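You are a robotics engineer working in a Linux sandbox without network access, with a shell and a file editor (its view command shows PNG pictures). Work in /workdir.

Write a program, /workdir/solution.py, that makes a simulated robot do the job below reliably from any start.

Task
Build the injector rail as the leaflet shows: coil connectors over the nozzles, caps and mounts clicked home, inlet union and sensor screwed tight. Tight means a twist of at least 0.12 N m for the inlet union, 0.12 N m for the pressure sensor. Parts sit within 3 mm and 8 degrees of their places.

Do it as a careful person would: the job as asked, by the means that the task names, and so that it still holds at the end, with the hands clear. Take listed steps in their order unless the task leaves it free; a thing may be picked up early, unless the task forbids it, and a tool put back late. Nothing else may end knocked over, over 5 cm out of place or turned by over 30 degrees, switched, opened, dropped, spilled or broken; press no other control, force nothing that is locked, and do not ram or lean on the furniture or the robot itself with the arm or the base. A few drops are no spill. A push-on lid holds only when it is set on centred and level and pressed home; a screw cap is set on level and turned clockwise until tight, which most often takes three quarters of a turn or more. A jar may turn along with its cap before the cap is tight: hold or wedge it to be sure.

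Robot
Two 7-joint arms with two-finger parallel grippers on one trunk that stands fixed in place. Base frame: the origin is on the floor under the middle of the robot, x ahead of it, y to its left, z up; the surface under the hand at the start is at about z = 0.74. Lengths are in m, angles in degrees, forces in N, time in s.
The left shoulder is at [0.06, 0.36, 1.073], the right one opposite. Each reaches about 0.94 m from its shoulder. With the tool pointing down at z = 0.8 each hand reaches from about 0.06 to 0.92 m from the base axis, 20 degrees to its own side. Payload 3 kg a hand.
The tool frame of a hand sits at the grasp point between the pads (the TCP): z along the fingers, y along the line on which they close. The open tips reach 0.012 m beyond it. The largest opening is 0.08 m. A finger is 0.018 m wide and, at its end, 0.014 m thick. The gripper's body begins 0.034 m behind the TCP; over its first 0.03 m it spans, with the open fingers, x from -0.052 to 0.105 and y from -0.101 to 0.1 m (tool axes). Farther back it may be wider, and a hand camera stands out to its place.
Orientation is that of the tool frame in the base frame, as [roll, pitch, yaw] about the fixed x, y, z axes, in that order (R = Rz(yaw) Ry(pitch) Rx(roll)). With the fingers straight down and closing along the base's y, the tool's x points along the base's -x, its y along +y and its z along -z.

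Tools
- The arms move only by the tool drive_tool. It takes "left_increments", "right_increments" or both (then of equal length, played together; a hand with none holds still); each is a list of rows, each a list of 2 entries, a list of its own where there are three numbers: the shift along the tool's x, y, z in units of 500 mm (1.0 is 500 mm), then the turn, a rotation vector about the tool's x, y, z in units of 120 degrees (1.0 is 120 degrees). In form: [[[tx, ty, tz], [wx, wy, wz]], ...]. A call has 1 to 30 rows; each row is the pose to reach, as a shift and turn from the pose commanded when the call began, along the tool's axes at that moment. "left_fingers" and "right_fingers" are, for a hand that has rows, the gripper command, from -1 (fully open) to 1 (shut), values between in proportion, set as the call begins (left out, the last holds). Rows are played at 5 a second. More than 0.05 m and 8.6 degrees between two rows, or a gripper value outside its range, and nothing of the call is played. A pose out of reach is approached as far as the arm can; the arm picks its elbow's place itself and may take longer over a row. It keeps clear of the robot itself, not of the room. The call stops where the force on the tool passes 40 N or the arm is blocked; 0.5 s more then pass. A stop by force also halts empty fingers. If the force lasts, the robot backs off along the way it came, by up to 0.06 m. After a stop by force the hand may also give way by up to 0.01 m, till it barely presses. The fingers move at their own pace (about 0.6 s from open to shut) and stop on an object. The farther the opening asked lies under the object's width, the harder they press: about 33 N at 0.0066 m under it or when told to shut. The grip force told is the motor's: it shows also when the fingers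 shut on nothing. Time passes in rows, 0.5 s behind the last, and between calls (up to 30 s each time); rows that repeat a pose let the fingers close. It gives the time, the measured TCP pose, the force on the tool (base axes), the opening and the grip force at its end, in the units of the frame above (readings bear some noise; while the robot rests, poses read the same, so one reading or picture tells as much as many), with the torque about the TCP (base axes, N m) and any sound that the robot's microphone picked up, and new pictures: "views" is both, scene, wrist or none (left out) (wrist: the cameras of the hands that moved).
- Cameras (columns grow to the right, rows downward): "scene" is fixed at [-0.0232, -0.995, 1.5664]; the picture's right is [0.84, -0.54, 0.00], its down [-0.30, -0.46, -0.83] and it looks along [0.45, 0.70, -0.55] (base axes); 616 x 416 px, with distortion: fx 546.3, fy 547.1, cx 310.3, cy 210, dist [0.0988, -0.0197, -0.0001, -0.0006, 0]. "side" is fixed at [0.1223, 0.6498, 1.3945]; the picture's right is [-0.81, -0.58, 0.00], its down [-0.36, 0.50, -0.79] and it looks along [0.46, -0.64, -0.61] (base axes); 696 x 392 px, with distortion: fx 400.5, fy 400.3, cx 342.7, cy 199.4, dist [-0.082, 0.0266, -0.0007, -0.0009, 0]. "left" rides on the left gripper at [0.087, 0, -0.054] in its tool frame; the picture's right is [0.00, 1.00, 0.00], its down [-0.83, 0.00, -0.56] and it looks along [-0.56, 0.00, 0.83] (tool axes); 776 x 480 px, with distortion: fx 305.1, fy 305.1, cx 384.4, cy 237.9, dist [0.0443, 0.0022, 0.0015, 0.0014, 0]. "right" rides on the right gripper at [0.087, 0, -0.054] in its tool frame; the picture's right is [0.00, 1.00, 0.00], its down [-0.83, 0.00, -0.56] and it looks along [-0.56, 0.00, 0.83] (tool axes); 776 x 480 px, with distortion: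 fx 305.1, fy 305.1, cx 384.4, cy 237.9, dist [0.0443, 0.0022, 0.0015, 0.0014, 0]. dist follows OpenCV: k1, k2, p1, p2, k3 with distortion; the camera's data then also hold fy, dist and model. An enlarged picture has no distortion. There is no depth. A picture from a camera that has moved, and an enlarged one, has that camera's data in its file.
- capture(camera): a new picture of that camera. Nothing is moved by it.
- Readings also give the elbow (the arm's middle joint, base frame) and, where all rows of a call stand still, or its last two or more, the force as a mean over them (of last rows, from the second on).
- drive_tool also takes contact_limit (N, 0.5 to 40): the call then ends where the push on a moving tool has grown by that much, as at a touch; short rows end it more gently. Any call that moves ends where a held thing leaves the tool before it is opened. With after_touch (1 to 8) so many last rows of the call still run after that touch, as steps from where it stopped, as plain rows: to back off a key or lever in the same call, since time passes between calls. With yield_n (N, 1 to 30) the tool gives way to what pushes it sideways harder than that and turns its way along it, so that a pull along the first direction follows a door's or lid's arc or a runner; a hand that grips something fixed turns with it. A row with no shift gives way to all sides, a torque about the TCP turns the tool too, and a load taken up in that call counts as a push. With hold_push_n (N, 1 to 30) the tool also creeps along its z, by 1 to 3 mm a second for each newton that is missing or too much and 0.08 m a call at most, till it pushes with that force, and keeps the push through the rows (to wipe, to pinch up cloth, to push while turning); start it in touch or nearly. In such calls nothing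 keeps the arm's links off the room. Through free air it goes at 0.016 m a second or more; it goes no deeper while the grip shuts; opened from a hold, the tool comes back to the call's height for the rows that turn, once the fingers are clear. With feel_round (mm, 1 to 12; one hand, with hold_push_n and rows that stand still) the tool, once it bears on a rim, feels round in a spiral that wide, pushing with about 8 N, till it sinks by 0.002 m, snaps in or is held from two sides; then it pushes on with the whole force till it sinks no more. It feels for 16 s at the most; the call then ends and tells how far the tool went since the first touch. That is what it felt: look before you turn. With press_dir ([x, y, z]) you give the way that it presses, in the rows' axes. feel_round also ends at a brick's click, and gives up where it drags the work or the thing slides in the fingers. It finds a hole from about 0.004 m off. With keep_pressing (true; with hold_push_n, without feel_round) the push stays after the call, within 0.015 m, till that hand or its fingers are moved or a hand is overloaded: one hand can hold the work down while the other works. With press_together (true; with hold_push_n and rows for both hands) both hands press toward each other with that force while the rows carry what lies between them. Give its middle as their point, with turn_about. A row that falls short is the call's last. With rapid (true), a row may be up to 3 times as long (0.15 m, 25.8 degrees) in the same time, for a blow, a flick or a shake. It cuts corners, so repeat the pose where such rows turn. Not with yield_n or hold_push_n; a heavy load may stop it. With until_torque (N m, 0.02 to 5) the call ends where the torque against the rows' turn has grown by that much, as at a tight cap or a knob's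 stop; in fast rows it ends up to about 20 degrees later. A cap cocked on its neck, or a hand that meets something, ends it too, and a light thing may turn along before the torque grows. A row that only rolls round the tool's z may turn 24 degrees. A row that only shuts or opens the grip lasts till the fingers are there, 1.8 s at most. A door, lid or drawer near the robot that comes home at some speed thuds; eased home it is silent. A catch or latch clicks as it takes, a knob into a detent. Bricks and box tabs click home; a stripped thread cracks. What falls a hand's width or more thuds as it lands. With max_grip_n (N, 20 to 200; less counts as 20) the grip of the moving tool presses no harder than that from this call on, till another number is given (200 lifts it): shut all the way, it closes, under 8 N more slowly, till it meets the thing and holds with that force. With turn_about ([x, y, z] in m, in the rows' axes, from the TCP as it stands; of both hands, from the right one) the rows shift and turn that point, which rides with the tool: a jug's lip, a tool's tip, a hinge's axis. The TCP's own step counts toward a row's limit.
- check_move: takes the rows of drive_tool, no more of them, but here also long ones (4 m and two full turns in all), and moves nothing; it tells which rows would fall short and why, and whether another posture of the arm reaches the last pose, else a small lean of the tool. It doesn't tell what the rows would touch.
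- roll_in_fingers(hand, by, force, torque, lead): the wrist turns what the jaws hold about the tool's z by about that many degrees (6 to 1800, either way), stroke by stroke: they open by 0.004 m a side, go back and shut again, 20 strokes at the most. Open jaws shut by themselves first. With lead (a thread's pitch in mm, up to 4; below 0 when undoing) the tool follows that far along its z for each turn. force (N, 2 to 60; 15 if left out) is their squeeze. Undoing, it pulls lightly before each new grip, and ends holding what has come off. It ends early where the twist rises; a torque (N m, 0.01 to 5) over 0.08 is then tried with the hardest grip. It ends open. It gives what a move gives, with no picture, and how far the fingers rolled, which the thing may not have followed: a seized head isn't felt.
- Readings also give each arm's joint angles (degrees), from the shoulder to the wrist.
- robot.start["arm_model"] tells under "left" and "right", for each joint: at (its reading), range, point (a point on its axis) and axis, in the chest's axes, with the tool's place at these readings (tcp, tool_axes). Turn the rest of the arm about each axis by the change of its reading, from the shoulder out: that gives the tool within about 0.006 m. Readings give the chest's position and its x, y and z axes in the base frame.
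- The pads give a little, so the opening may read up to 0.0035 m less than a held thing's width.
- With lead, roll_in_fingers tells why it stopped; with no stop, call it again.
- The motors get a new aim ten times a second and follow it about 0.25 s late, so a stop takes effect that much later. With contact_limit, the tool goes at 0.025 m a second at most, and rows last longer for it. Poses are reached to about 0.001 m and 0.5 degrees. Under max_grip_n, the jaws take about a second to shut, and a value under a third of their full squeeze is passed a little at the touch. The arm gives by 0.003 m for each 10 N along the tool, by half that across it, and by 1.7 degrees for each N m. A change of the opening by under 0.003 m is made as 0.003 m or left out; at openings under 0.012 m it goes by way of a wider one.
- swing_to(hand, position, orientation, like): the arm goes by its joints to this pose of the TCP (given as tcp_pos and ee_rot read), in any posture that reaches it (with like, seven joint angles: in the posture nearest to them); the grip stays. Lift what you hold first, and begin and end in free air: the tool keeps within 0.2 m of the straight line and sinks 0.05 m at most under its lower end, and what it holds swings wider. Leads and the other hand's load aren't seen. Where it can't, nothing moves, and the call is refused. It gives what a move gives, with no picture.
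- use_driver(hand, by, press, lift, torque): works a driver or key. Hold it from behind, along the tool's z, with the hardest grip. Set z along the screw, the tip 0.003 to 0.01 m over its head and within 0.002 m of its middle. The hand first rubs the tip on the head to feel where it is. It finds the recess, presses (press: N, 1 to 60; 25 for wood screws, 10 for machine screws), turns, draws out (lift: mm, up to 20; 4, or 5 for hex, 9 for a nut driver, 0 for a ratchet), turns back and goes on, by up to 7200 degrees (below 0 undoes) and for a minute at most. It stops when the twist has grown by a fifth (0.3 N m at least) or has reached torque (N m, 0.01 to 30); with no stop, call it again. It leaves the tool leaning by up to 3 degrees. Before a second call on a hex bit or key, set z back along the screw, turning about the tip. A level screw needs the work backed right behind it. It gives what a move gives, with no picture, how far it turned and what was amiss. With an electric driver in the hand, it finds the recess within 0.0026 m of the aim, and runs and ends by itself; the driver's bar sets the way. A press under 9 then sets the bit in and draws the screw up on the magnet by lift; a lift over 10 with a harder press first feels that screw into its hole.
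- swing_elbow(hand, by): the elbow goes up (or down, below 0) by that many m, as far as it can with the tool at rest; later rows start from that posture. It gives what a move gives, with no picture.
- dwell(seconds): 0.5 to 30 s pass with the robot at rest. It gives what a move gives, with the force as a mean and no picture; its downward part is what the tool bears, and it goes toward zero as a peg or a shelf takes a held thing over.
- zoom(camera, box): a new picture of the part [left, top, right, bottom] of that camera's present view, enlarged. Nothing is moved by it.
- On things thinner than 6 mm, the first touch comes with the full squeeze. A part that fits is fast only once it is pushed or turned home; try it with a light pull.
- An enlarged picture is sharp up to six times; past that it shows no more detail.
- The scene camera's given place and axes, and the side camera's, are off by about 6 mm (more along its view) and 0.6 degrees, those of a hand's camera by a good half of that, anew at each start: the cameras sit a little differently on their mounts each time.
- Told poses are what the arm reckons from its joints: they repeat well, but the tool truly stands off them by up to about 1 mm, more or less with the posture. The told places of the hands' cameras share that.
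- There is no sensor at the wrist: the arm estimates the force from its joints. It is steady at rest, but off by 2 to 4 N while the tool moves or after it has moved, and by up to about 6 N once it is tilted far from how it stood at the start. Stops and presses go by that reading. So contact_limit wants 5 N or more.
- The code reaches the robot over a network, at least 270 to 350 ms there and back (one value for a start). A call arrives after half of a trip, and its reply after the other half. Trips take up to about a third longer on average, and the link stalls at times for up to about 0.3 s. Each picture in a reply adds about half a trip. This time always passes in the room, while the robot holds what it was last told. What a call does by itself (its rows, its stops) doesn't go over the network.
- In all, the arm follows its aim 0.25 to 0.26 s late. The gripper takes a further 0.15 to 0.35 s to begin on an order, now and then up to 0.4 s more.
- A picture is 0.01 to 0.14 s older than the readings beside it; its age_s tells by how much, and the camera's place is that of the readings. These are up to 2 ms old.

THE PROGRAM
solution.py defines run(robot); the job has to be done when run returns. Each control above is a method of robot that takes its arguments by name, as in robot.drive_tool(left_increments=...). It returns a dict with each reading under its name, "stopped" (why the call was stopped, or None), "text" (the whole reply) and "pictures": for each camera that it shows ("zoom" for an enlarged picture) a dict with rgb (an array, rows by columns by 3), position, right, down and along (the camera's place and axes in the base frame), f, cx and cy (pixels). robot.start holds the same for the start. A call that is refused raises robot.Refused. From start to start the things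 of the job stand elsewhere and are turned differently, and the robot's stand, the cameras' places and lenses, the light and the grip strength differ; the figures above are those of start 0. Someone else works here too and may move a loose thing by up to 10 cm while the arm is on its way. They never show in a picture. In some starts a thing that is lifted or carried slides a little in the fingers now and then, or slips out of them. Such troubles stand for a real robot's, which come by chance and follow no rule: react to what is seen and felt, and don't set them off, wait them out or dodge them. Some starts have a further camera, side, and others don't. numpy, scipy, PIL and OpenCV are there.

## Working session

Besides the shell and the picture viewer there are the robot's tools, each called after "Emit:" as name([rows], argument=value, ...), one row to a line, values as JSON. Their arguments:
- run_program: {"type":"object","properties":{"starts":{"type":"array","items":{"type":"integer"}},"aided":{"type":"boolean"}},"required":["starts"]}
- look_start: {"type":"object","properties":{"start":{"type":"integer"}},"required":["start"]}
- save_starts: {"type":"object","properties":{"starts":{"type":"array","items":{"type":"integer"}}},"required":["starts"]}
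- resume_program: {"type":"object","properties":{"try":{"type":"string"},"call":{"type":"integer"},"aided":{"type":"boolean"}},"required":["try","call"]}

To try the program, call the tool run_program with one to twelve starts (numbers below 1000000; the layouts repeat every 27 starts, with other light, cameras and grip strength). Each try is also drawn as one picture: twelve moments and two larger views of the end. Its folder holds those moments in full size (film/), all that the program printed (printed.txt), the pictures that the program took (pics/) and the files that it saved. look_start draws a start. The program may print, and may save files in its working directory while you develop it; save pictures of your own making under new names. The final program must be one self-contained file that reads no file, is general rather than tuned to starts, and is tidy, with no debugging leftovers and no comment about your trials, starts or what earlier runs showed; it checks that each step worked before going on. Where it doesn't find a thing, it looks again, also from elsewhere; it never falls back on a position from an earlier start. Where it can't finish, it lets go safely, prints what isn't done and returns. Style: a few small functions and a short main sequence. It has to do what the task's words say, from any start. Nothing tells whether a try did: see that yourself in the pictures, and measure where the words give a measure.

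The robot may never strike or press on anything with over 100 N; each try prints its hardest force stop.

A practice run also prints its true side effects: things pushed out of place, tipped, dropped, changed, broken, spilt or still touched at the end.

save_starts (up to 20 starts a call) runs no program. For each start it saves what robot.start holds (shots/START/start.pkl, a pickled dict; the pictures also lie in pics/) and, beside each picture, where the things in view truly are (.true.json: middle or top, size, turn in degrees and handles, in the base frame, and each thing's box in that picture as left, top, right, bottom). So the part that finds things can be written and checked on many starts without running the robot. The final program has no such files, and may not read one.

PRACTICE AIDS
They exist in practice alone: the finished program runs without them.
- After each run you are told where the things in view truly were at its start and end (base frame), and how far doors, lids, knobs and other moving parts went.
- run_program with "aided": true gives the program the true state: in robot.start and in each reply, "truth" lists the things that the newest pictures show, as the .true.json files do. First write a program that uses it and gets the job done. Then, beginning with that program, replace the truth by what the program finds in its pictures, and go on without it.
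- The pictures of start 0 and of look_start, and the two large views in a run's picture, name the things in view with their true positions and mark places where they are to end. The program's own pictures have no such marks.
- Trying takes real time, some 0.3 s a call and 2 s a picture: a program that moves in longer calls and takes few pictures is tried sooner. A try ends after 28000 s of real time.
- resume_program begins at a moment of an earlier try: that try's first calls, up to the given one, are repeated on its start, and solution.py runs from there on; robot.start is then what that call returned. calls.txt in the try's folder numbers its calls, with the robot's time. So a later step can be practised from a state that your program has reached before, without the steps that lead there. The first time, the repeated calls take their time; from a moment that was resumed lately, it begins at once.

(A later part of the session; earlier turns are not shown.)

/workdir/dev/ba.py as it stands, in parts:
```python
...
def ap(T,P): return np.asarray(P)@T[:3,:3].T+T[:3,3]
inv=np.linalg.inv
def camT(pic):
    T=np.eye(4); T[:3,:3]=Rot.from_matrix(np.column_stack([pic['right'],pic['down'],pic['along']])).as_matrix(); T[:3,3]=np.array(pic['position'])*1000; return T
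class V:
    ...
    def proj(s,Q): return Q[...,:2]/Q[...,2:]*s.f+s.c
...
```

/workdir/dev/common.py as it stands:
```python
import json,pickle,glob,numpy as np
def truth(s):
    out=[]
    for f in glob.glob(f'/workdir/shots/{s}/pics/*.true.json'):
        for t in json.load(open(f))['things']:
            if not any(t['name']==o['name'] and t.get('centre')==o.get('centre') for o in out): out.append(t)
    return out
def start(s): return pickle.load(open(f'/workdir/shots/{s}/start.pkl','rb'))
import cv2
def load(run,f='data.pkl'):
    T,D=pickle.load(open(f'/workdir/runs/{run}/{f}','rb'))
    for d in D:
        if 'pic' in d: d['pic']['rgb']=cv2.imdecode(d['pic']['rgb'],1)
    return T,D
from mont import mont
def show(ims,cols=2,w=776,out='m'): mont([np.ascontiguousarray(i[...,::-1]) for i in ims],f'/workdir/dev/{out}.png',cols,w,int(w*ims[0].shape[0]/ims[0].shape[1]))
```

Emit:
run_program(starts=[109,111,112,115,117,120,122,124,125,128,131,134], aided=true)

```text
start 109: the program ran to its end; ended at 52 s after 48 calls; force stops 3, the hardest at 132 N; side effects: none; picture: runs/007_start109/film.png
truly, at the start (base frame, m): rail body middle [0.548, -0.141, 0.771], turned -153.0 degrees; plunger middle [0.644, -0.26, 0.757], turned -15.0 degrees; injector coil middle [0.706, 0.22, 0.754], turned -138.0 degrees; plunger middle [0.434, -0.289, 0.757], turned 71.0 degrees; injector coil middle [0.772, -0.044, 0.754], turned -35.0 degrees; plunger middle [0.778, -0.287, 0.757], turned -43.0 degrees; injector coil middle [0.626, 0.264, 0.754], turned 146.0 degrees; plunger middle [0.56, -0.423, 0.757], turned -125.0 degrees; injector coil middle [0.705, 0.1, 0.754], turned -127.0 degrees; rubber mount middle [0.815, -0.172, 0.75], turned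 -133.0 degrees; rubber mount middle [0.471, -0.319, 0.75], turned -80.0 degrees; inlet union middle [0.821, -0.418, 0.749], turned 67.0 degrees; pressure sensor middle [0.713, -0.083, 0.751], turned -73.0 degrees; coil cap middle [0.762, 0.027, 0.748], turned -96.0 degrees; coil cap middle [0.559, 0.009, 0.748], turned 175.0 degrees; coil cap middle [0.499, 0.04, 0.748], turned 28.0 degrees
truly, at the end (base frame, m): rail body middle [0.548, -0.141, 0.771], turned -153.0 degrees; plunger middle [0.644, -0.26, 0.757], turned -15.0 degrees; injector coil middle [0.706, 0.22, 0.754], turned -138.0 degrees; plunger middle [0.434, -0.289, 0.757], turned 71.0 degrees; injector coil middle [0.772, -0.044, 0.754], turned -35.0 degrees; plunger middle [0.778, -0.287, 0.757], turned -43.0 degrees; injector coil middle [0.626, 0.264, 0.754], turned 146.0 degrees; plunger middle [0.56, -0.423, 0.757], turned -125.0 degrees; injector coil middle [0.705, 0.1, 0.754], turned -127.0 degrees; rubber mount middle [0.815, -0.172, 0.75], turned -133.0 degrees; rubber mount middle [0.471, -0.319, 0.75], turned -80.0 degrees; inlet union middle [0.821, -0.418, 0.749], turned 67.0 degrees; pressure sensor middle [0.713, -0.083, 0.751], turned -73.0 degrees; coil cap middle [0.762, 0.027, 0.748], turned -96.0 degrees; coil cap middle [0.559, 0.009, 0.748], turned 175.0 degrees; coil cap middle [0.499, 0.04, 0.748], turned 28.0 degrees

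start 111: the program ran to its end; ended at 53 s after 48 calls; force stops 0; side effects: none; picture: runs/007_start111/film.png
truly, at the start (base frame, m): rail body middle [0.49, 0.051, 0.771], turned 91.0 degrees; plunger middle [0.721, -0.432, 0.757], turned -158.0 degrees; injector coil middle [0.571, -0.156, 0.754], turned -76.0 degrees; plunger middle [0.676, -0.137, 0.757], turned -179.0 degrees; injector coil middle [0.687, 0.301, 0.754], turned -34.0 degrees; plunger middle [0.803, -0.326, 0.757], turned -86.0 degrees; injector coil middle [0.817, 0.158, 0.754], turned 117.0 degrees; plunger middle [0.779, -0.239, 0.757], turned -60.0 degrees; injector coil middle [0.615, 0.304, 0.754], turned 107.0 degrees; rubber mount middle [0.602, -0.395, 0.75], turned -135.0 degrees; rubber mount middle [0.8, -0.143, 0.75], turned 107.0 degrees; inlet union middle [0.64, -0.004, 0.749], turned -80.0 degrees; pressure sensor middle [0.689, 0.067, 0.751], turned -82.0 degrees; coil cap middle [0.745, 0.011, 0.748], turned 82.0 degrees; coil cap middle [0.635, 0.108, 0.748], turned 6.0 degrees; coil cap middle [0.725, 0.145, 0.748], turned 176.0 degrees
truly, at the end (base frame, m): rail body middle [0.49, 0.051, 0.771], turned 91.0 degrees; plunger middle [0.721, -0.432, 0.757], turned -158.0 degrees; injector coil middle [0.571, -0.156, 0.754], turned -76.0 degrees; plunger middle [0.676, -0.137, 0.757], turned -179.0 degrees; injector coil middle [0.687, 0.301, 0.754], turned -34.0 degrees; plunger middle [0.803, -0.326, 0.757], turned -86.0 degrees; injector coil middle [0.817, 0.158, 0.754], turned 117.0 degrees; plunger middle [0.779, -0.239, 0.757], turned -60.0 degrees; injector coil middle [0.615, 0.304, 0.754], turned 107.0 degrees; rubber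 mount middle [0.602, -0.395, 0.75], turned -135.0 degrees; rubber mount middle [0.8, -0.143, 0.75], turned 107.0 degrees; inlet union middle [0.64, -0.004, 0.749], turned -80.0 degrees; pressure sensor middle [0.689, 0.067, 0.751], turned -82.0 degrees; coil cap middle [0.745, 0.011, 0.748], turned 82.0 degrees; coil cap middle [0.635, 0.108, 0.748], turned 6.0 degrees; coil cap middle [0.725, 0.145, 0.748], turned 176.0 degrees

start 112: the program ran to its end; ended at 60 s after 49 calls; force stops 0; side effects: none; picture: runs/007_start112/film.png
truly, at the start (base frame, m): rail body middle [0.793, 0.102, 0.771], turned -88.0 degrees; plunger middle [0.451, -0.07, 0.757], turned -75.0 degrees; injector coil middle [0.677, 0.179, 0.754], turned 171.0 degrees; plunger middle [0.526, -0.266, 0.757], turned -79.0 degrees; injector coil middle [0.697, 0.473, 0.754], turned -177.0 degrees; plunger middle [0.749, -0.272, 0.757], turned 125.0 degrees; injector coil middle [0.604, 0.56, 0.754], turned -19.0 degrees; plunger middle [0.632, 0.128, 0.757], turned -93.0 degrees; injector coil middle [0.586, 0.189, 0.754], turned 104.0 degrees; rubber mount middle [0.577, -0.077, 0.75], turned -70.0 degrees; rubber mount middle [0.535, 0.018, 0.75], turned -7.0 degrees; inlet union middle [0.63, 0.027, 0.749], turned 106.0 degrees; pressure sensor middle [0.692, 0.091, 0.751], turned -174.0 degrees; coil cap middle [0.786, 0.39, 0.748], turned -154.0 degrees; coil cap middle [0.646, 0.408, 0.748], turned 68.0 degrees; coil cap middle [0.845, 0.372, 0.748], turned 90.0 degrees
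truly, at the end (base frame, m): rail body middle [0.793, 0.102, 0.771], turned -88.0 degrees; plunger middle [0.451, -0.07, 0.757], turned -75.0 degrees; injector coil middle [0.677, 0.179, 0.754], turned 171.0 degrees; plunger middle [0.526, -0.266, 0.757], turned -79.0 degrees; injector coil middle [0.697, 0.473, 0.754], turned -177.0 degrees; plunger middle [0.749, -0.272, 0.757], turned 125.0 degrees; injector coil middle [0.604, 0.56, 0.754], turned -19.0 degrees; plunger middle [0.632, 0.128, 0.757], turned -93.0 degrees; injector coil middle [0.586, 0.189, 0.754], turned 104.0 degrees; rubber mount middle [0.577, -0.077, 0.75], turned -70.0 degrees; rubber mount middle [0.535, 0.018, 0.75], turned -7.0 degrees; inlet union middle [0.63, 0.027, 0.749], turned 106.0 degrees; pressure sensor middle [0.692, 0.091, 0.751], turned -174.0 degrees; coil cap middle [0.786, 0.39, 0.748], turned -154.0 degrees; coil cap middle [0.646, 0.408, 0.748], turned 68.0 degrees; coil cap middle [0.845, 0.372, 0.748], turned 90.0 degrees

start 115: the program ran to its end; ended at 57 s after 50 calls; force stops 0; side effects: none; picture: runs/007_start115/film.png
truly, at the start (base frame, m): rail body middle [0.445, 0.064, 0.771], turned 44.0 degrees; plunger middle [0.546, -0.085, 0.757], turned -134.0 degrees; injector coil middle [0.542, 0.251, 0.754], turned -135.0 degrees; plunger middle [0.711, -0.321, 0.757], turned 23.0 degrees; injector coil middle [0.559, 0.581, 0.754], turned 120.0 degrees; plunger middle [0.718, 0.022, 0.757], turned -108.0 degrees; injector coil middle [0.689, 0.506, 0.754], turned 24.0 degrees; plunger middle [0.409, -0.291, 0.757], turned -175.0 degrees; injector coil middle [0.707, 0.204, 0.754], turned -123.0 degrees; rubber mount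 middle [0.473, -0.24, 0.75], turned -138.0 degrees; rubber mount middle [0.71, -0.096, 0.75], turned 114.0 degrees; inlet union middle [0.609, -0.007, 0.749], turned 103.0 degrees; pressure sensor middle [0.638, 0.055, 0.751], turned -171.0 degrees; coil cap middle [0.526, 0.352, 0.748], turned -97.0 degrees; coil cap middle [0.456, 0.466, 0.748], turned -160.0 degrees; coil cap middle [0.743, 0.063, 0.748], turned -122.0 degrees
truly, at the end (base frame, m): rail body middle [0.445, 0.064, 0.771], turned 44.0 degrees; plunger middle [0.546, -0.085, 0.757], turned -134.0 degrees; injector coil middle [0.542, 0.251, 0.754], turned -135.0 degrees; plunger middle [0.711, -0.321, 0.757], turned 23.0 degrees; injector coil middle [0.559, 0.581, 0.754], turned 120.0 degrees; plunger middle [0.718, 0.022, 0.757], turned -108.0 degrees; injector coil middle [0.689, 0.506, 0.754], turned 24.0 degrees; plunger middle [0.409, -0.291, 0.757], turned -175.0 degrees; injector coil middle [0.707, 0.204, 0.754], turned -123.0 degrees; rubber mount middle [0.473, -0.24, 0.75], turned -138.0 degrees; rubber mount middle [0.71, -0.096, 0.75], turned 114.0 degrees; inlet union middle [0.609, -0.007, 0.749], turned 103.0 degrees; pressure sensor middle [0.638, 0.055, 0.751], turned -171.0 degrees; coil cap middle [0.526, 0.352, 0.748], turned -97.0 degrees; coil cap middle [0.456, 0.466, 0.748], turned -160.0 degrees; coil cap middle [0.743, 0.063, 0.748], turned -122.0 degrees

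start 117: the program ran to its end; ended at 56 s after 49 calls; force stops 0; side effects: none; picture: runs/007_start117/film.png
truly, at the start (base frame, m): rail body middle [0.768, -0.015, 0.771], turned 25.0 degrees; plunger middle [0.449, -0.251, 0.757], turned 128.0 degrees; injector coil middle [0.829, 0.174, 0.754], turned -89.0 degrees; plunger middle [0.666, -0.446, 0.757], turned 68.0 degrees; injector coil middle [0.667, 0.265, 0.754], turned -4.0 degrees; plunger middle [0.616, -0.076, 0.757], turned -127.0 degrees; injector coil middle [0.792, 0.117, 0.754], turned 50.0 degrees; plunger middle [0.673, -0.147, 0.757], turned -32.0 degrees; injector coil middle [0.477, 0.42, 0.754], turned 79.0 degrees; rubber mount middle [0.793, -0.231, 0.75], turned -121.0 degrees; rubber mount middle [0.615, -0.157, 0.75], turned -137.0 degrees; inlet union middle [0.793, -0.33, 0.749], turned -179.0 degrees; pressure sensor middle [0.418, -0.152, 0.751], turned -42.0 degrees; coil cap middle [0.601, 0.115, 0.748], turned 149.0 degrees; coil cap middle [0.548, -0.05, 0.748], turned -20.0 degrees; coil cap middle [0.81, 0.44, 0.748], turned -174.0 degrees
truly, at the end (base frame, m): rail body middle [0.768, -0.015, 0.771], turned 25.0 degrees; plunger middle [0.449, -0.251, 0.757], turned 128.0 degrees; injector coil middle [0.829, 0.174, 0.754], turned -89.0 degrees; plunger middle [0.666, -0.446, 0.757], turned 68.0 degrees; injector coil middle [0.667, 0.265, 0.754], turned -4.0 degrees; plunger middle [0.616, -0.076, 0.757], turned -127.0 degrees; injector coil middle [0.792, 0.117, 0.754], turned 50.0 degrees; plunger middle [0.673, -0.147, 0.757], turned -32.0 degrees; injector coil middle [0.477, 0.42, 0.754], turned 79.0 degrees; rubber mount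 middle [0.793, -0.231, 0.75], turned -121.0 degrees; rubber mount middle [0.615, -0.157, 0.75], turned -137.0 degrees; inlet union middle [0.793, -0.33, 0.749], turned -179.0 degrees; pressure sensor middle [0.418, -0.152, 0.751], turned -42.0 degrees; coil cap middle [0.601, 0.115, 0.748], turned 149.0 degrees; coil cap middle [0.548, -0.05, 0.748], turned -20.0 degrees; coil cap middle [0.81, 0.44, 0.748], turned -174.0 degrees

start 120: the program ran to its end; ended at 56 s after 49 calls; force stops 0; side effects: none; picture: runs/007_start120/film.png
truly, at the start (base frame, m): rail body middle [0.525, -0.033, 0.771], turned 79.0 degrees; plunger middle [0.585, -0.333, 0.757], turned 35.0 degrees; injector coil middle [0.69, 0.163, 0.754], turned 53.0 degrees; plunger middle [0.755, -0.1, 0.757], turned -12.0 degrees; injector coil middle [0.592, 0.341, 0.754], turned -164.0 degrees; plunger middle [0.632, -0.059, 0.757], turned -44.0 degrees; injector coil middle [0.498, 0.252, 0.754], turned -98.0 degrees; plunger middle [0.693, -0.128, 0.757], turned 56.0 degrees; injector coil middle [0.823, 0.262, 0.754], turned -121.0 degrees; rubber mount middle [0.558, -0.246, 0.75], turned -103.0 degrees; rubber mount middle [0.639, -0.103, 0.75], turned -141.0 degrees; inlet union middle [0.5, -0.35, 0.749], turned 96.0 degrees; pressure sensor middle [0.719, 0.028, 0.751], turned 92.0 degrees; coil cap middle [0.803, -0.003, 0.748], turned 64.0 degrees; coil cap middle [0.768, 0.166, 0.748], turned -96.0 degrees; coil cap middle [0.632, 0.147, 0.748], turned -59.0 degrees
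truly, at the end (base frame, m): rail body middle [0.525, -0.033, 0.771], turned 79.0 degrees; plunger middle [0.585, -0.333, 0.757], turned 35.0 degrees; injector coil middle [0.69, 0.163, 0.754], turned 53.0 degrees; plunger middle [0.755, -0.1, 0.757], turned -12.0 degrees; injector coil middle [0.592, 0.341, 0.754], turned -164.0 degrees; plunger middle [0.632, -0.059, 0.757], turned -44.0 degrees; injector coil middle [0.498, 0.252, 0.754], turned -98.0 degrees; plunger middle [0.693, -0.128, 0.757], turned 56.0 degrees; injector coil middle [0.823, 0.262, 0.754], turned -121.0 degrees; rubber mount middle [0.558, -0.246, 0.75], turned -103.0 degrees; rubber mount middle [0.639, -0.103, 0.75], turned -141.0 degrees; inlet union middle [0.5, -0.35, 0.749], turned 96.0 degrees; pressure sensor middle [0.719, 0.028, 0.751], turned 92.0 degrees; coil cap middle [0.803, -0.003, 0.748], turned 64.0 degrees; coil cap middle [0.768, 0.166, 0.748], turned -96.0 degrees; coil cap middle [0.632, 0.147, 0.748], turned -59.0 degrees

start 122: the program ran to its end; ended at 53 s after 46 calls; force stops 0; side effects: none; picture: runs/007_start122/film.png
truly, at the start (base frame, m): rail body middle [0.724, 0.01, 0.771], turned -94.0 degrees; plunger middle [0.821, -0.042, 0.757], turned -122.0 degrees; injector coil middle [0.601, 0.275, 0.754], turned -13.0 degrees; plunger middle [0.593, -0.091, 0.757], turned 16.0 degrees; injector coil middle [0.845, 0.179, 0.754], turned -38.0 degrees; plunger middle [0.467, -0.17, 0.757], turned -18.0 degrees; injector coil middle [0.593, 0.417, 0.754], turned 161.0 degrees; plunger middle [0.871, -0.234, 0.757], turned 0.0 degrees; injector coil middle [0.649, 0.336, 0.754], turned -157.0 degrees; rubber mount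 middle [0.628, -0.408, 0.75], turned 159.0 degrees; rubber mount middle [0.59, -0.218, 0.75], turned 85.0 degrees; inlet union middle [0.566, 0.08, 0.749], turned 89.0 degrees; pressure sensor middle [0.573, -0.001, 0.751], turned -135.0 degrees; coil cap middle [0.802, 0.325, 0.748], turned 105.0 degrees; coil cap middle [0.697, 0.174, 0.748], turned 165.0 degrees; coil cap middle [0.503, 0.085, 0.748], turned 12.0 degrees
truly, at the end (base frame, m): rail body middle [0.724, 0.01, 0.771], turned -94.0 degrees; plunger middle [0.821, -0.042, 0.757], turned -122.0 degrees; injector coil middle [0.601, 0.275, 0.754], turned -13.0 degrees; plunger middle [0.593, -0.091, 0.757], turned 16.0 degrees; injector coil middle [0.845, 0.179, 0.754], turned -38.0 degrees; plunger middle [0.467, -0.17, 0.757], turned -18.0 degrees; injector coil middle [0.593, 0.417, 0.754], turned 161.0 degrees; plunger middle [0.871, -0.234, 0.757], turned 0.0 degrees; injector coil middle [0.649, 0.336, 0.754], turned -157.0 degrees; rubber mount middle [0.628, -0.408, 0.75], turned 159.0 degrees; rubber mount middle [0.59, -0.218, 0.75], turned 85.0 degrees; inlet union middle [0.566, 0.08, 0.749], turned 89.0 degrees; pressure sensor middle [0.573, -0.001, 0.751], turned -135.0 degrees; coil cap middle [0.802, 0.325, 0.748], turned 105.0 degrees; coil cap middle [0.697, 0.174, 0.748], turned 165.0 degrees; coil cap middle [0.503, 0.085, 0.748], turned 12.0 degrees

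start 124: the program ran to its end; ended at 59 s after 49 calls; force stops 0; side effects: none; picture: runs/007_start124/film.png
truly, at the start (base frame, m): rail body middle [0.661, 0.04, 0.771], turned -90.0 degrees; plunger middle [0.571, -0.001, 0.757], turned 120.0 degrees; injector coil middle [0.567, 0.163, 0.754], turned 20.0 degrees; plunger middle [0.503, 0.067, 0.757], turned -150.0 degrees; injector coil middle [0.622, 0.369, 0.754], turned 75.0 degrees; plunger middle [0.747, 0.154, 0.757], turned 106.0 degrees; injector coil middle [0.509, 0.123, 0.754], turned -16.0 degrees; plunger middle [0.735, -0.046, 0.757], turned -174.0 degrees; injector coil middle [0.523, 0.433, 0.754], turned 99.0 degrees; rubber mount middle [0.524, -0.044, 0.75], turned 72.0 degrees; rubber mount middle [0.719, -0.164, 0.75], turned -142.0 degrees; inlet union middle [0.486, -0.168, 0.749], turned -81.0 degrees; pressure sensor middle [0.753, -0.277, 0.751], turned 95.0 degrees; coil cap middle [0.559, 0.039, 0.748], turned -144.0 degrees; coil cap middle [0.64, 0.436, 0.748], turned 27.0 degrees; coil cap middle [0.804, 0.344, 0.748], turned 43.0 degrees
truly, at the end (base frame, m): rail body middle [0.661, 0.04, 0.771], turned -90.0 degrees; plunger middle [0.571, -0.001, 0.757], turned 120.0 degrees; injector coil middle [0.567, 0.163, 0.754], turned 20.0 degrees; plunger middle [0.503, 0.067, 0.757], turned -150.0 degrees; injector coil middle [0.622, 0.369, 0.754], turned 75.0 degrees; plunger middle [0.747, 0.154, 0.757], turned 106.0 degrees; injector coil middle [0.509, 0.123, 0.754], turned -16.0 degrees; plunger middle [0.735, -0.046, 0.757], turned -174.0 degrees; injector coil middle [0.523, 0.433, 0.754], turned 99.0 degrees; rubber mount middle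 [0.524, -0.044, 0.75], turned 72.0 degrees; rubber mount middle [0.719, -0.164, 0.75], turned -142.0 degrees; inlet union middle [0.486, -0.168, 0.749], turned -81.0 degrees; pressure sensor middle [0.753, -0.277, 0.751], turned 95.0 degrees; coil cap middle [0.559, 0.039, 0.748], turned -144.0 degrees; coil cap middle [0.64, 0.436, 0.748], turned 27.0 degrees; coil cap middle [0.804, 0.344, 0.748], turned 43.0 degrees

start 125: the program ran to its end; ended at 62 s after 50 calls; force stops 0; side effects: none; picture: runs/007_start125/film.png
truly, at the start (base frame, m): rail body middle [0.512, -0.101, 0.771], turned 122.0 degrees; plunger middle [0.712, -0.335, 0.757], turned -146.0 degrees; injector coil middle [0.697, -0.178, 0.754], turned 41.0 degrees; plunger middle [0.69, -0.487, 0.757], turned -119.0 degrees; injector coil middle [0.679, 0.17, 0.754], turned -135.0 degrees; plunger middle [0.478, -0.378, 0.757], turned -150.0 degrees; injector coil middle [0.625, 0.295, 0.754], turned 29.0 degrees; plunger middle [0.724, -0.307, 0.757], turned 23.0 degrees; injector coil middle [0.741, 0.013, 0.754], turned -89.0 degrees; rubber mount middle [0.663, -0.354, 0.75], turned -97.0 degrees; rubber mount middle [0.775, -0.325, 0.75], turned 120.0 degrees; inlet union middle [0.499, -0.471, 0.749], turned -97.0 degrees; pressure sensor middle [0.674, -0.091, 0.751], turned -87.0 degrees; coil cap middle [0.492, 0.198, 0.748], turned 23.0 degrees; coil cap middle [0.412, 0.242, 0.748], turned 142.0 degrees; coil cap middle [0.67, 0.1, 0.748], turned 78.0 degrees
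truly, at the end (base frame, m): rail body middle [0.512, -0.101, 0.771], turned 122.0 degrees; plunger middle [0.712, -0.335, 0.757], turned -146.0 degrees; injector coil middle [0.697, -0.178, 0.754], turned 41.0 degrees; plunger middle [0.69, -0.487, 0.757], turned -119.0 degrees; injector coil middle [0.679, 0.17, 0.754], turned -135.0 degrees; plunger middle [0.478, -0.378, 0.757], turned -150.0 degrees; injector coil middle [0.625, 0.295, 0.754], turned 29.0 degrees; plunger middle [0.724, -0.307, 0.757], turned 23.0 degrees; injector coil middle [0.741, 0.013, 0.754], turned -89.0 degrees; rubber mount middle [0.663, -0.354, 0.75], turned -97.0 degrees; rubber mount middle [0.775, -0.325, 0.75], turned 120.0 degrees; inlet union middle [0.499, -0.471, 0.749], turned -97.0 degrees; pressure sensor middle [0.674, -0.091, 0.751], turned -87.0 degrees; coil cap middle [0.492, 0.198, 0.748], turned 23.0 degrees; coil cap middle [0.412, 0.242, 0.748], turned 142.0 degrees; coil cap middle [0.67, 0.1, 0.748], turned 78.0 degrees

start 128: the program ran to its end; ended at 59 s after 47 calls; force stops 0; side effects: none; picture: runs/007_start128/film.png
truly, at the start (base frame, m): rail body middle [0.743, 0.065, 0.771], turned -89.0 degrees; plunger middle [0.441, -0.116, 0.757], turned 86.0 degrees; injector coil middle [0.866, 0.025, 0.754], turned 166.0 degrees; plunger middle [0.501, 0.045, 0.757], turned 91.0 degrees; injector coil middle [0.557, 0.513, 0.754], turned 63.0 degrees; plunger middle [0.554, -0.036, 0.757], turned 133.0 degrees; injector coil middle [0.516, 0.096, 0.754], turned -132.0 degrees; plunger middle [0.824, -0.367, 0.757], turned 22.0 degrees; injector coil middle [0.538, 0.162, 0.754], turned -101.0 degrees; rubber mount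 middle [0.632, -0.067, 0.75], turned -12.0 degrees; rubber mount middle [0.795, -0.283, 0.75], turned -150.0 degrees; inlet union middle [0.578, 0.018, 0.749], turned 23.0 degrees; pressure sensor middle [0.771, -0.141, 0.751], turned 68.0 degrees; coil cap middle [0.833, 0.358, 0.748], turned 80.0 degrees; coil cap middle [0.589, 0.244, 0.748], turned 162.0 degrees; coil cap middle [0.596, 0.371, 0.748], turned -18.0 degrees
truly, at the end (base frame, m): rail body middle [0.743, 0.065, 0.771], turned -89.0 degrees; plunger middle [0.441, -0.116, 0.757], turned 86.0 degrees; injector coil middle [0.866, 0.025, 0.754], turned 166.0 degrees; plunger middle [0.501, 0.045, 0.757], turned 91.0 degrees; injector coil middle [0.557, 0.513, 0.754], turned 63.0 degrees; plunger middle [0.554, -0.036, 0.757], turned 133.0 degrees; injector coil middle [0.516, 0.096, 0.754], turned -132.0 degrees; plunger middle [0.824, -0.367, 0.757], turned 22.0 degrees; injector coil middle [0.538, 0.162, 0.754], turned -101.0 degrees; rubber mount middle [0.632, -0.067, 0.75], turned -12.0 degrees; rubber mount middle [0.795, -0.283, 0.75], turned -150.0 degrees; inlet union middle [0.578, 0.018, 0.749], turned 23.0 degrees; pressure sensor middle [0.771, -0.141, 0.751], turned 68.0 degrees; coil cap middle [0.833, 0.358, 0.748], turned 80.0 degrees; coil cap middle [0.589, 0.244, 0.748], turned 162.0 degrees; coil cap middle [0.596, 0.371, 0.748], turned -18.0 degrees

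start 131: the program ran to its end; ended at 55 s after 48 calls; force stops 0; side effects: none; picture: runs/007_start131/film.png
truly, at the start (base frame, m): rail body middle [0.626, 0.143, 0.771], turned 93.0 degrees; plunger middle [0.724, -0.184, 0.757], turned 11.0 degrees; injector coil middle [0.521, 0.342, 0.754], turned -78.0 degrees; plunger middle [0.752, -0.096, 0.757], turned -21.0 degrees; injector coil middle [0.662, 0.466, 0.754], turned -9.0 degrees; plunger middle [0.821, 0.193, 0.757], turned 149.0 degrees; injector coil middle [0.503, 0.232, 0.754], turned -14.0 degrees; plunger middle [0.572, -0.273, 0.757], turned -70.0 degrees; injector coil middle [0.768, 0.497, 0.754], turned -5.0 degrees; rubber mount middle [0.457, -0.098, 0.75], turned 34.0 degrees; rubber mount middle [0.484, 0.137, 0.75], turned 76.0 degrees; inlet union middle [0.504, 0.006, 0.749], turned 145.0 degrees; pressure sensor middle [0.704, -0.252, 0.751], turned 75.0 degrees; coil cap middle [0.638, 0.684, 0.748], turned -130.0 degrees; coil cap middle [0.674, 0.579, 0.748], turned 14.0 degrees; coil cap middle [0.647, 0.38, 0.748], turned -29.0 degrees
truly, at the end (base frame, m): rail body middle [0.626, 0.143, 0.771], turned 93.0 degrees; plunger middle [0.724, -0.184, 0.757], turned 11.0 degrees; injector coil middle [0.521, 0.342, 0.754], turned -78.0 degrees; plunger middle [0.752, -0.096, 0.757], turned -21.0 degrees; injector coil middle [0.662, 0.466, 0.754], turned -9.0 degrees; plunger middle [0.821, 0.193, 0.757], turned 149.0 degrees; injector coil middle [0.503, 0.232, 0.754], turned -14.0 degrees; plunger middle [0.572, -0.273, 0.757], turned -70.0 degrees; injector coil middle [0.768, 0.497, 0.754], turned -5.0 degrees; rubber mount middle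 [0.457, -0.098, 0.75], turned 34.0 degrees; rubber mount middle [0.484, 0.137, 0.75], turned 76.0 degrees; inlet union middle [0.504, 0.006, 0.749], turned 145.0 degrees; pressure sensor middle [0.704, -0.252, 0.751], turned 75.0 degrees; coil cap middle [0.638, 0.684, 0.748], turned -130.0 degrees; coil cap middle [0.674, 0.579, 0.748], turned 14.0 degrees; coil cap middle [0.647, 0.38, 0.748], turned -29.0 degrees

start 134: the program ran to its end; ended at 59 s after 49 calls; force stops 0; side effects: none; picture: runs/007_start134/film.png
truly, at the start (base frame, m): rail body middle [0.562, 0.027, 0.771], turned -179.0 degrees; plunger middle [0.697, 0.188, 0.757], turned -30.0 degrees; injector coil middle [0.564, 0.365, 0.754], turned -80.0 degrees; plunger middle [0.698, 0.231, 0.757], turned 8.0 degrees; injector coil middle [0.629, 0.342, 0.754], turned 5.0 degrees; plunger middle [0.668, 0.124, 0.757], turned -144.0 degrees; injector coil middle [0.74, 0.411, 0.754], turned 28.0 degrees; plunger middle [0.608, -0.346, 0.757], turned 18.0 degrees; injector coil middle [0.597, 0.244, 0.754], turned -46.0 degrees; rubber mount middle [0.484, -0.08, 0.75], turned -176.0 degrees; rubber mount middle [0.539, -0.089, 0.75], turned -62.0 degrees; inlet union middle [0.794, 0.042, 0.749], turned -103.0 degrees; pressure sensor middle [0.766, -0.068, 0.751], turned 67.0 degrees; coil cap middle [0.659, 0.198, 0.748], turned 44.0 degrees; coil cap middle [0.546, 0.127, 0.748], turned -98.0 degrees; coil cap middle [0.6, 0.463, 0.748], turned -153.0 degrees
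truly, at the end (base frame, m): rail body middle [0.562, 0.027, 0.771], turned -179.0 degrees; plunger middle [0.697, 0.188, 0.757], turned -30.0 degrees; injector coil middle [0.564, 0.365, 0.754], turned -80.0 degrees; plunger middle [0.698, 0.231, 0.757], turned 8.0 degrees; injector coil middle [0.629, 0.342, 0.754], turned 5.0 degrees; plunger middle [0.668, 0.124, 0.757], turned -144.0 degrees; injector coil middle [0.74, 0.411, 0.754], turned 28.0 degrees; plunger middle [0.608, -0.346, 0.757], turned 18.0 degrees; injector coil middle [0.597, 0.244, 0.754], turned -46.0 degrees; rubber mount middle [0.484, -0.08, 0.75], turned -176.0 degrees; rubber mount middle [0.539, -0.089, 0.75], turned -62.0 degrees; inlet union middle [0.794, 0.042, 0.749], turned -103.0 degrees; pressure sensor middle [0.766, -0.068, 0.751], turned 67.0 degrees; coil cap middle [0.659, 0.198, 0.748], turned 44.0 degrees; coil cap middle [0.546, 0.127, 0.748], turned -98.0 degrees; coil cap middle [0.6, 0.463, 0.748], turned -153.0 degrees
```

```bash
cd /workdir/dev; python3 - <<'E'
from ba import *
import os
runs=sorted(r for r in os.listdir('../runs') if r.startswith('007'))
ims=[]
for r in runs:
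    T,D=load(r)
    print(r,len(T),len(D),[(t['name'],t.get('centre'),t.get('size'),t.get('yaw')) for t in T if t['name'] not in('rail body','plunger','injector coil','rubber mount','inlet union','pressure sensor','coil cap')])
    xs,ys=np.meshgrid(np.arange(1100,150,-3.),np.arange(950,-800,-3.),indexing='ij'); P=np.dstack([xs,ys,xs*0+740]); best=np.full(xs.shape,1e9); im=np.zeros((*xs.shape,3),np.uint8)
    for d in D:
        if d['tag']=='survey':
            v=V(d['pic']); Q=ap(inv(v.T),P); U=v.proj(Q).astype(np.float32); dist=np.linalg.norm(Q,axis=-1)
            ok=(U[...,0]>0)&(U[...,0]<775)&(U[...,1]>0)&(U[...,1]<310)&(dist<best)&(Q[...,2]>0)
            im[ok]=cv2.remap(v.rgb,U[...,0],U[...,1],1)[ok]; best[ok]=dist[ok]
    for x in range(200,1100,100):
        for y in range(-700,950,100): cv2.circle(im,((950-y)//3,(1100-x)//3),1+(x==900 or y==0),(0,255,0),-1)
    ims.append(im)
print({k:v for k,v in D[0]['pic'].items() if k!='rgb'},D[0]['pic']['rgb'].shape)
show(ims,3,584)
E
```

```text
007_start109 16 30 []
007_start111 16 30 []
007_start112 16 31 []
007_start115 16 32 []
007_start117 16 31 []
007_start120 16 31 []
007_start122 16 28 []
007_start124 16 31 []
007_start125 16 32 []
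007_start128 16 29 []
007_start131 16 30 []
007_start134 16 31 []
{'position': array([ 0.3 , -0.38,  1.03]), 'right': array([-0.,  1.,  0.]), 'down': array([0.83, 0.  , 0.56]), 'along': array([ 0.56,  0.  , -0.83]), 'f': 313.9, 'cx': 386.4, 'cy': 239.1, 'age_s': 0.121} (481, 776, 3)
```

View /workdir/dev/m.png

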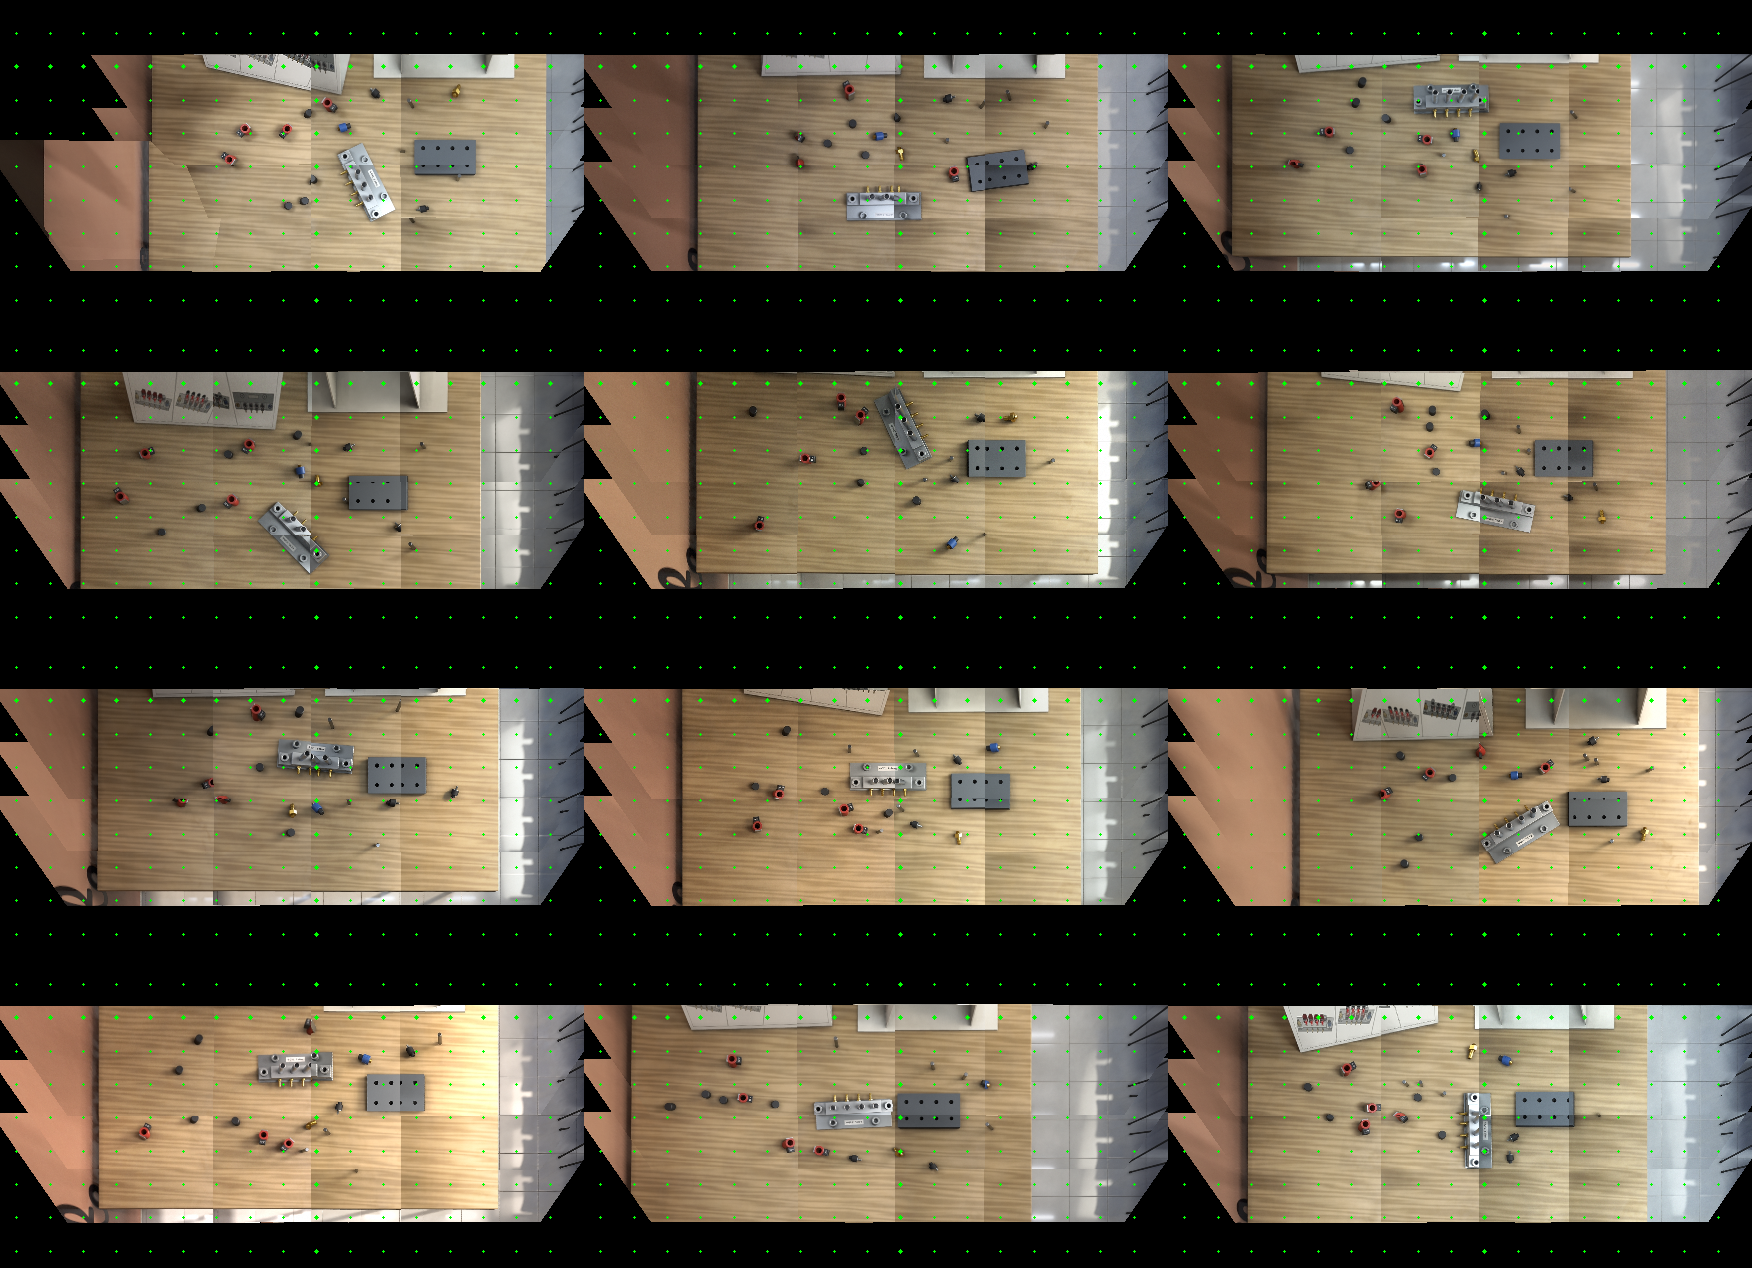

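```bash
cd /workdir/dev
python3 - <<'E'
from ba import *
T,D=load('007_start109'); print([d['pose'][0].tolist() for d in D if d['tag']=='survey' and d['hand']=='left'][:3])
st=start(0)
def ray(p,u):
    K=np.array([[p['f'],0,p['cx']],[0,p['fy'],p['cy']],[0,0,1]]); q=cv2.undistortPoints(np.array([[u]],float),K,np.array(p['dist']))[0,0]; T=camT(p); return T[:3,3],T[:3,:3]@[*q,1]
def on(p,u,n,c): o,r=ray(p,u); return o+r*(c-o@n)/(r@n)
e=np.eye(3); p=st['pictures']['scene']
a,b,c=[on(p,u,e[2],740) for u in((402,218),(527,292),(577,266))]; print(a,b,c,on(p,(437,122),e[1],a[1]),on(p,(568,175),e[1],b[1]))
a=on(p,(294,157),e[2],740); b=on(p,(392,194),e[2],740); n=(a-b)/np.linalg.norm(a-b); print(a,b)
p=st['pictures']['side']; a=on(p,(158,264),e[2],740); print(a,on(p,(84,152),n,n@a))
p=st['pictures']['right']; print([on(p,u,e[2],754) for u in((274,56),(447,55),(439,156),(292,156),(302,82),(342,82),(382,82),(422,82),(310,137),(418,137))])
E
```

```text
[[0.3909, 0.4346, 0.9929], [0.43, 0.4357, 0.991], [0.4383, 0.4357, 0.9912]]
[ 841.   -112.57  740.  ] [ 879.4  -481.48  740.  ] [1049.38 -482.91  740.  ] [ 921.88 -112.57  996.97] [ 902.42 -481.48 1029.2 ]
[779.6  340.08 740.  ] [897.47  -4.23 740.  ]
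[815.79 396.14 740.  ] [ 886.49  420.34 1019.15]
[array([ 573.16, -375.96,  754.  ]), array([ 571.94, -203.47,  754.  ]), array([ 674.01, -200.46,  754.  ]), array([ 674.16, -376.1 ,  754.  ]), array([ 595.69, -351.85,  754.  ]), array([ 595.41, -310.15,  754.  ]), array([ 595.34, -268.33,  754.  ]), array([ 595.46, -226.53,  754.  ]), array([ 651.77, -351.55,  754.  ]), array([ 651.63, -226.97,  754.  ])]
```

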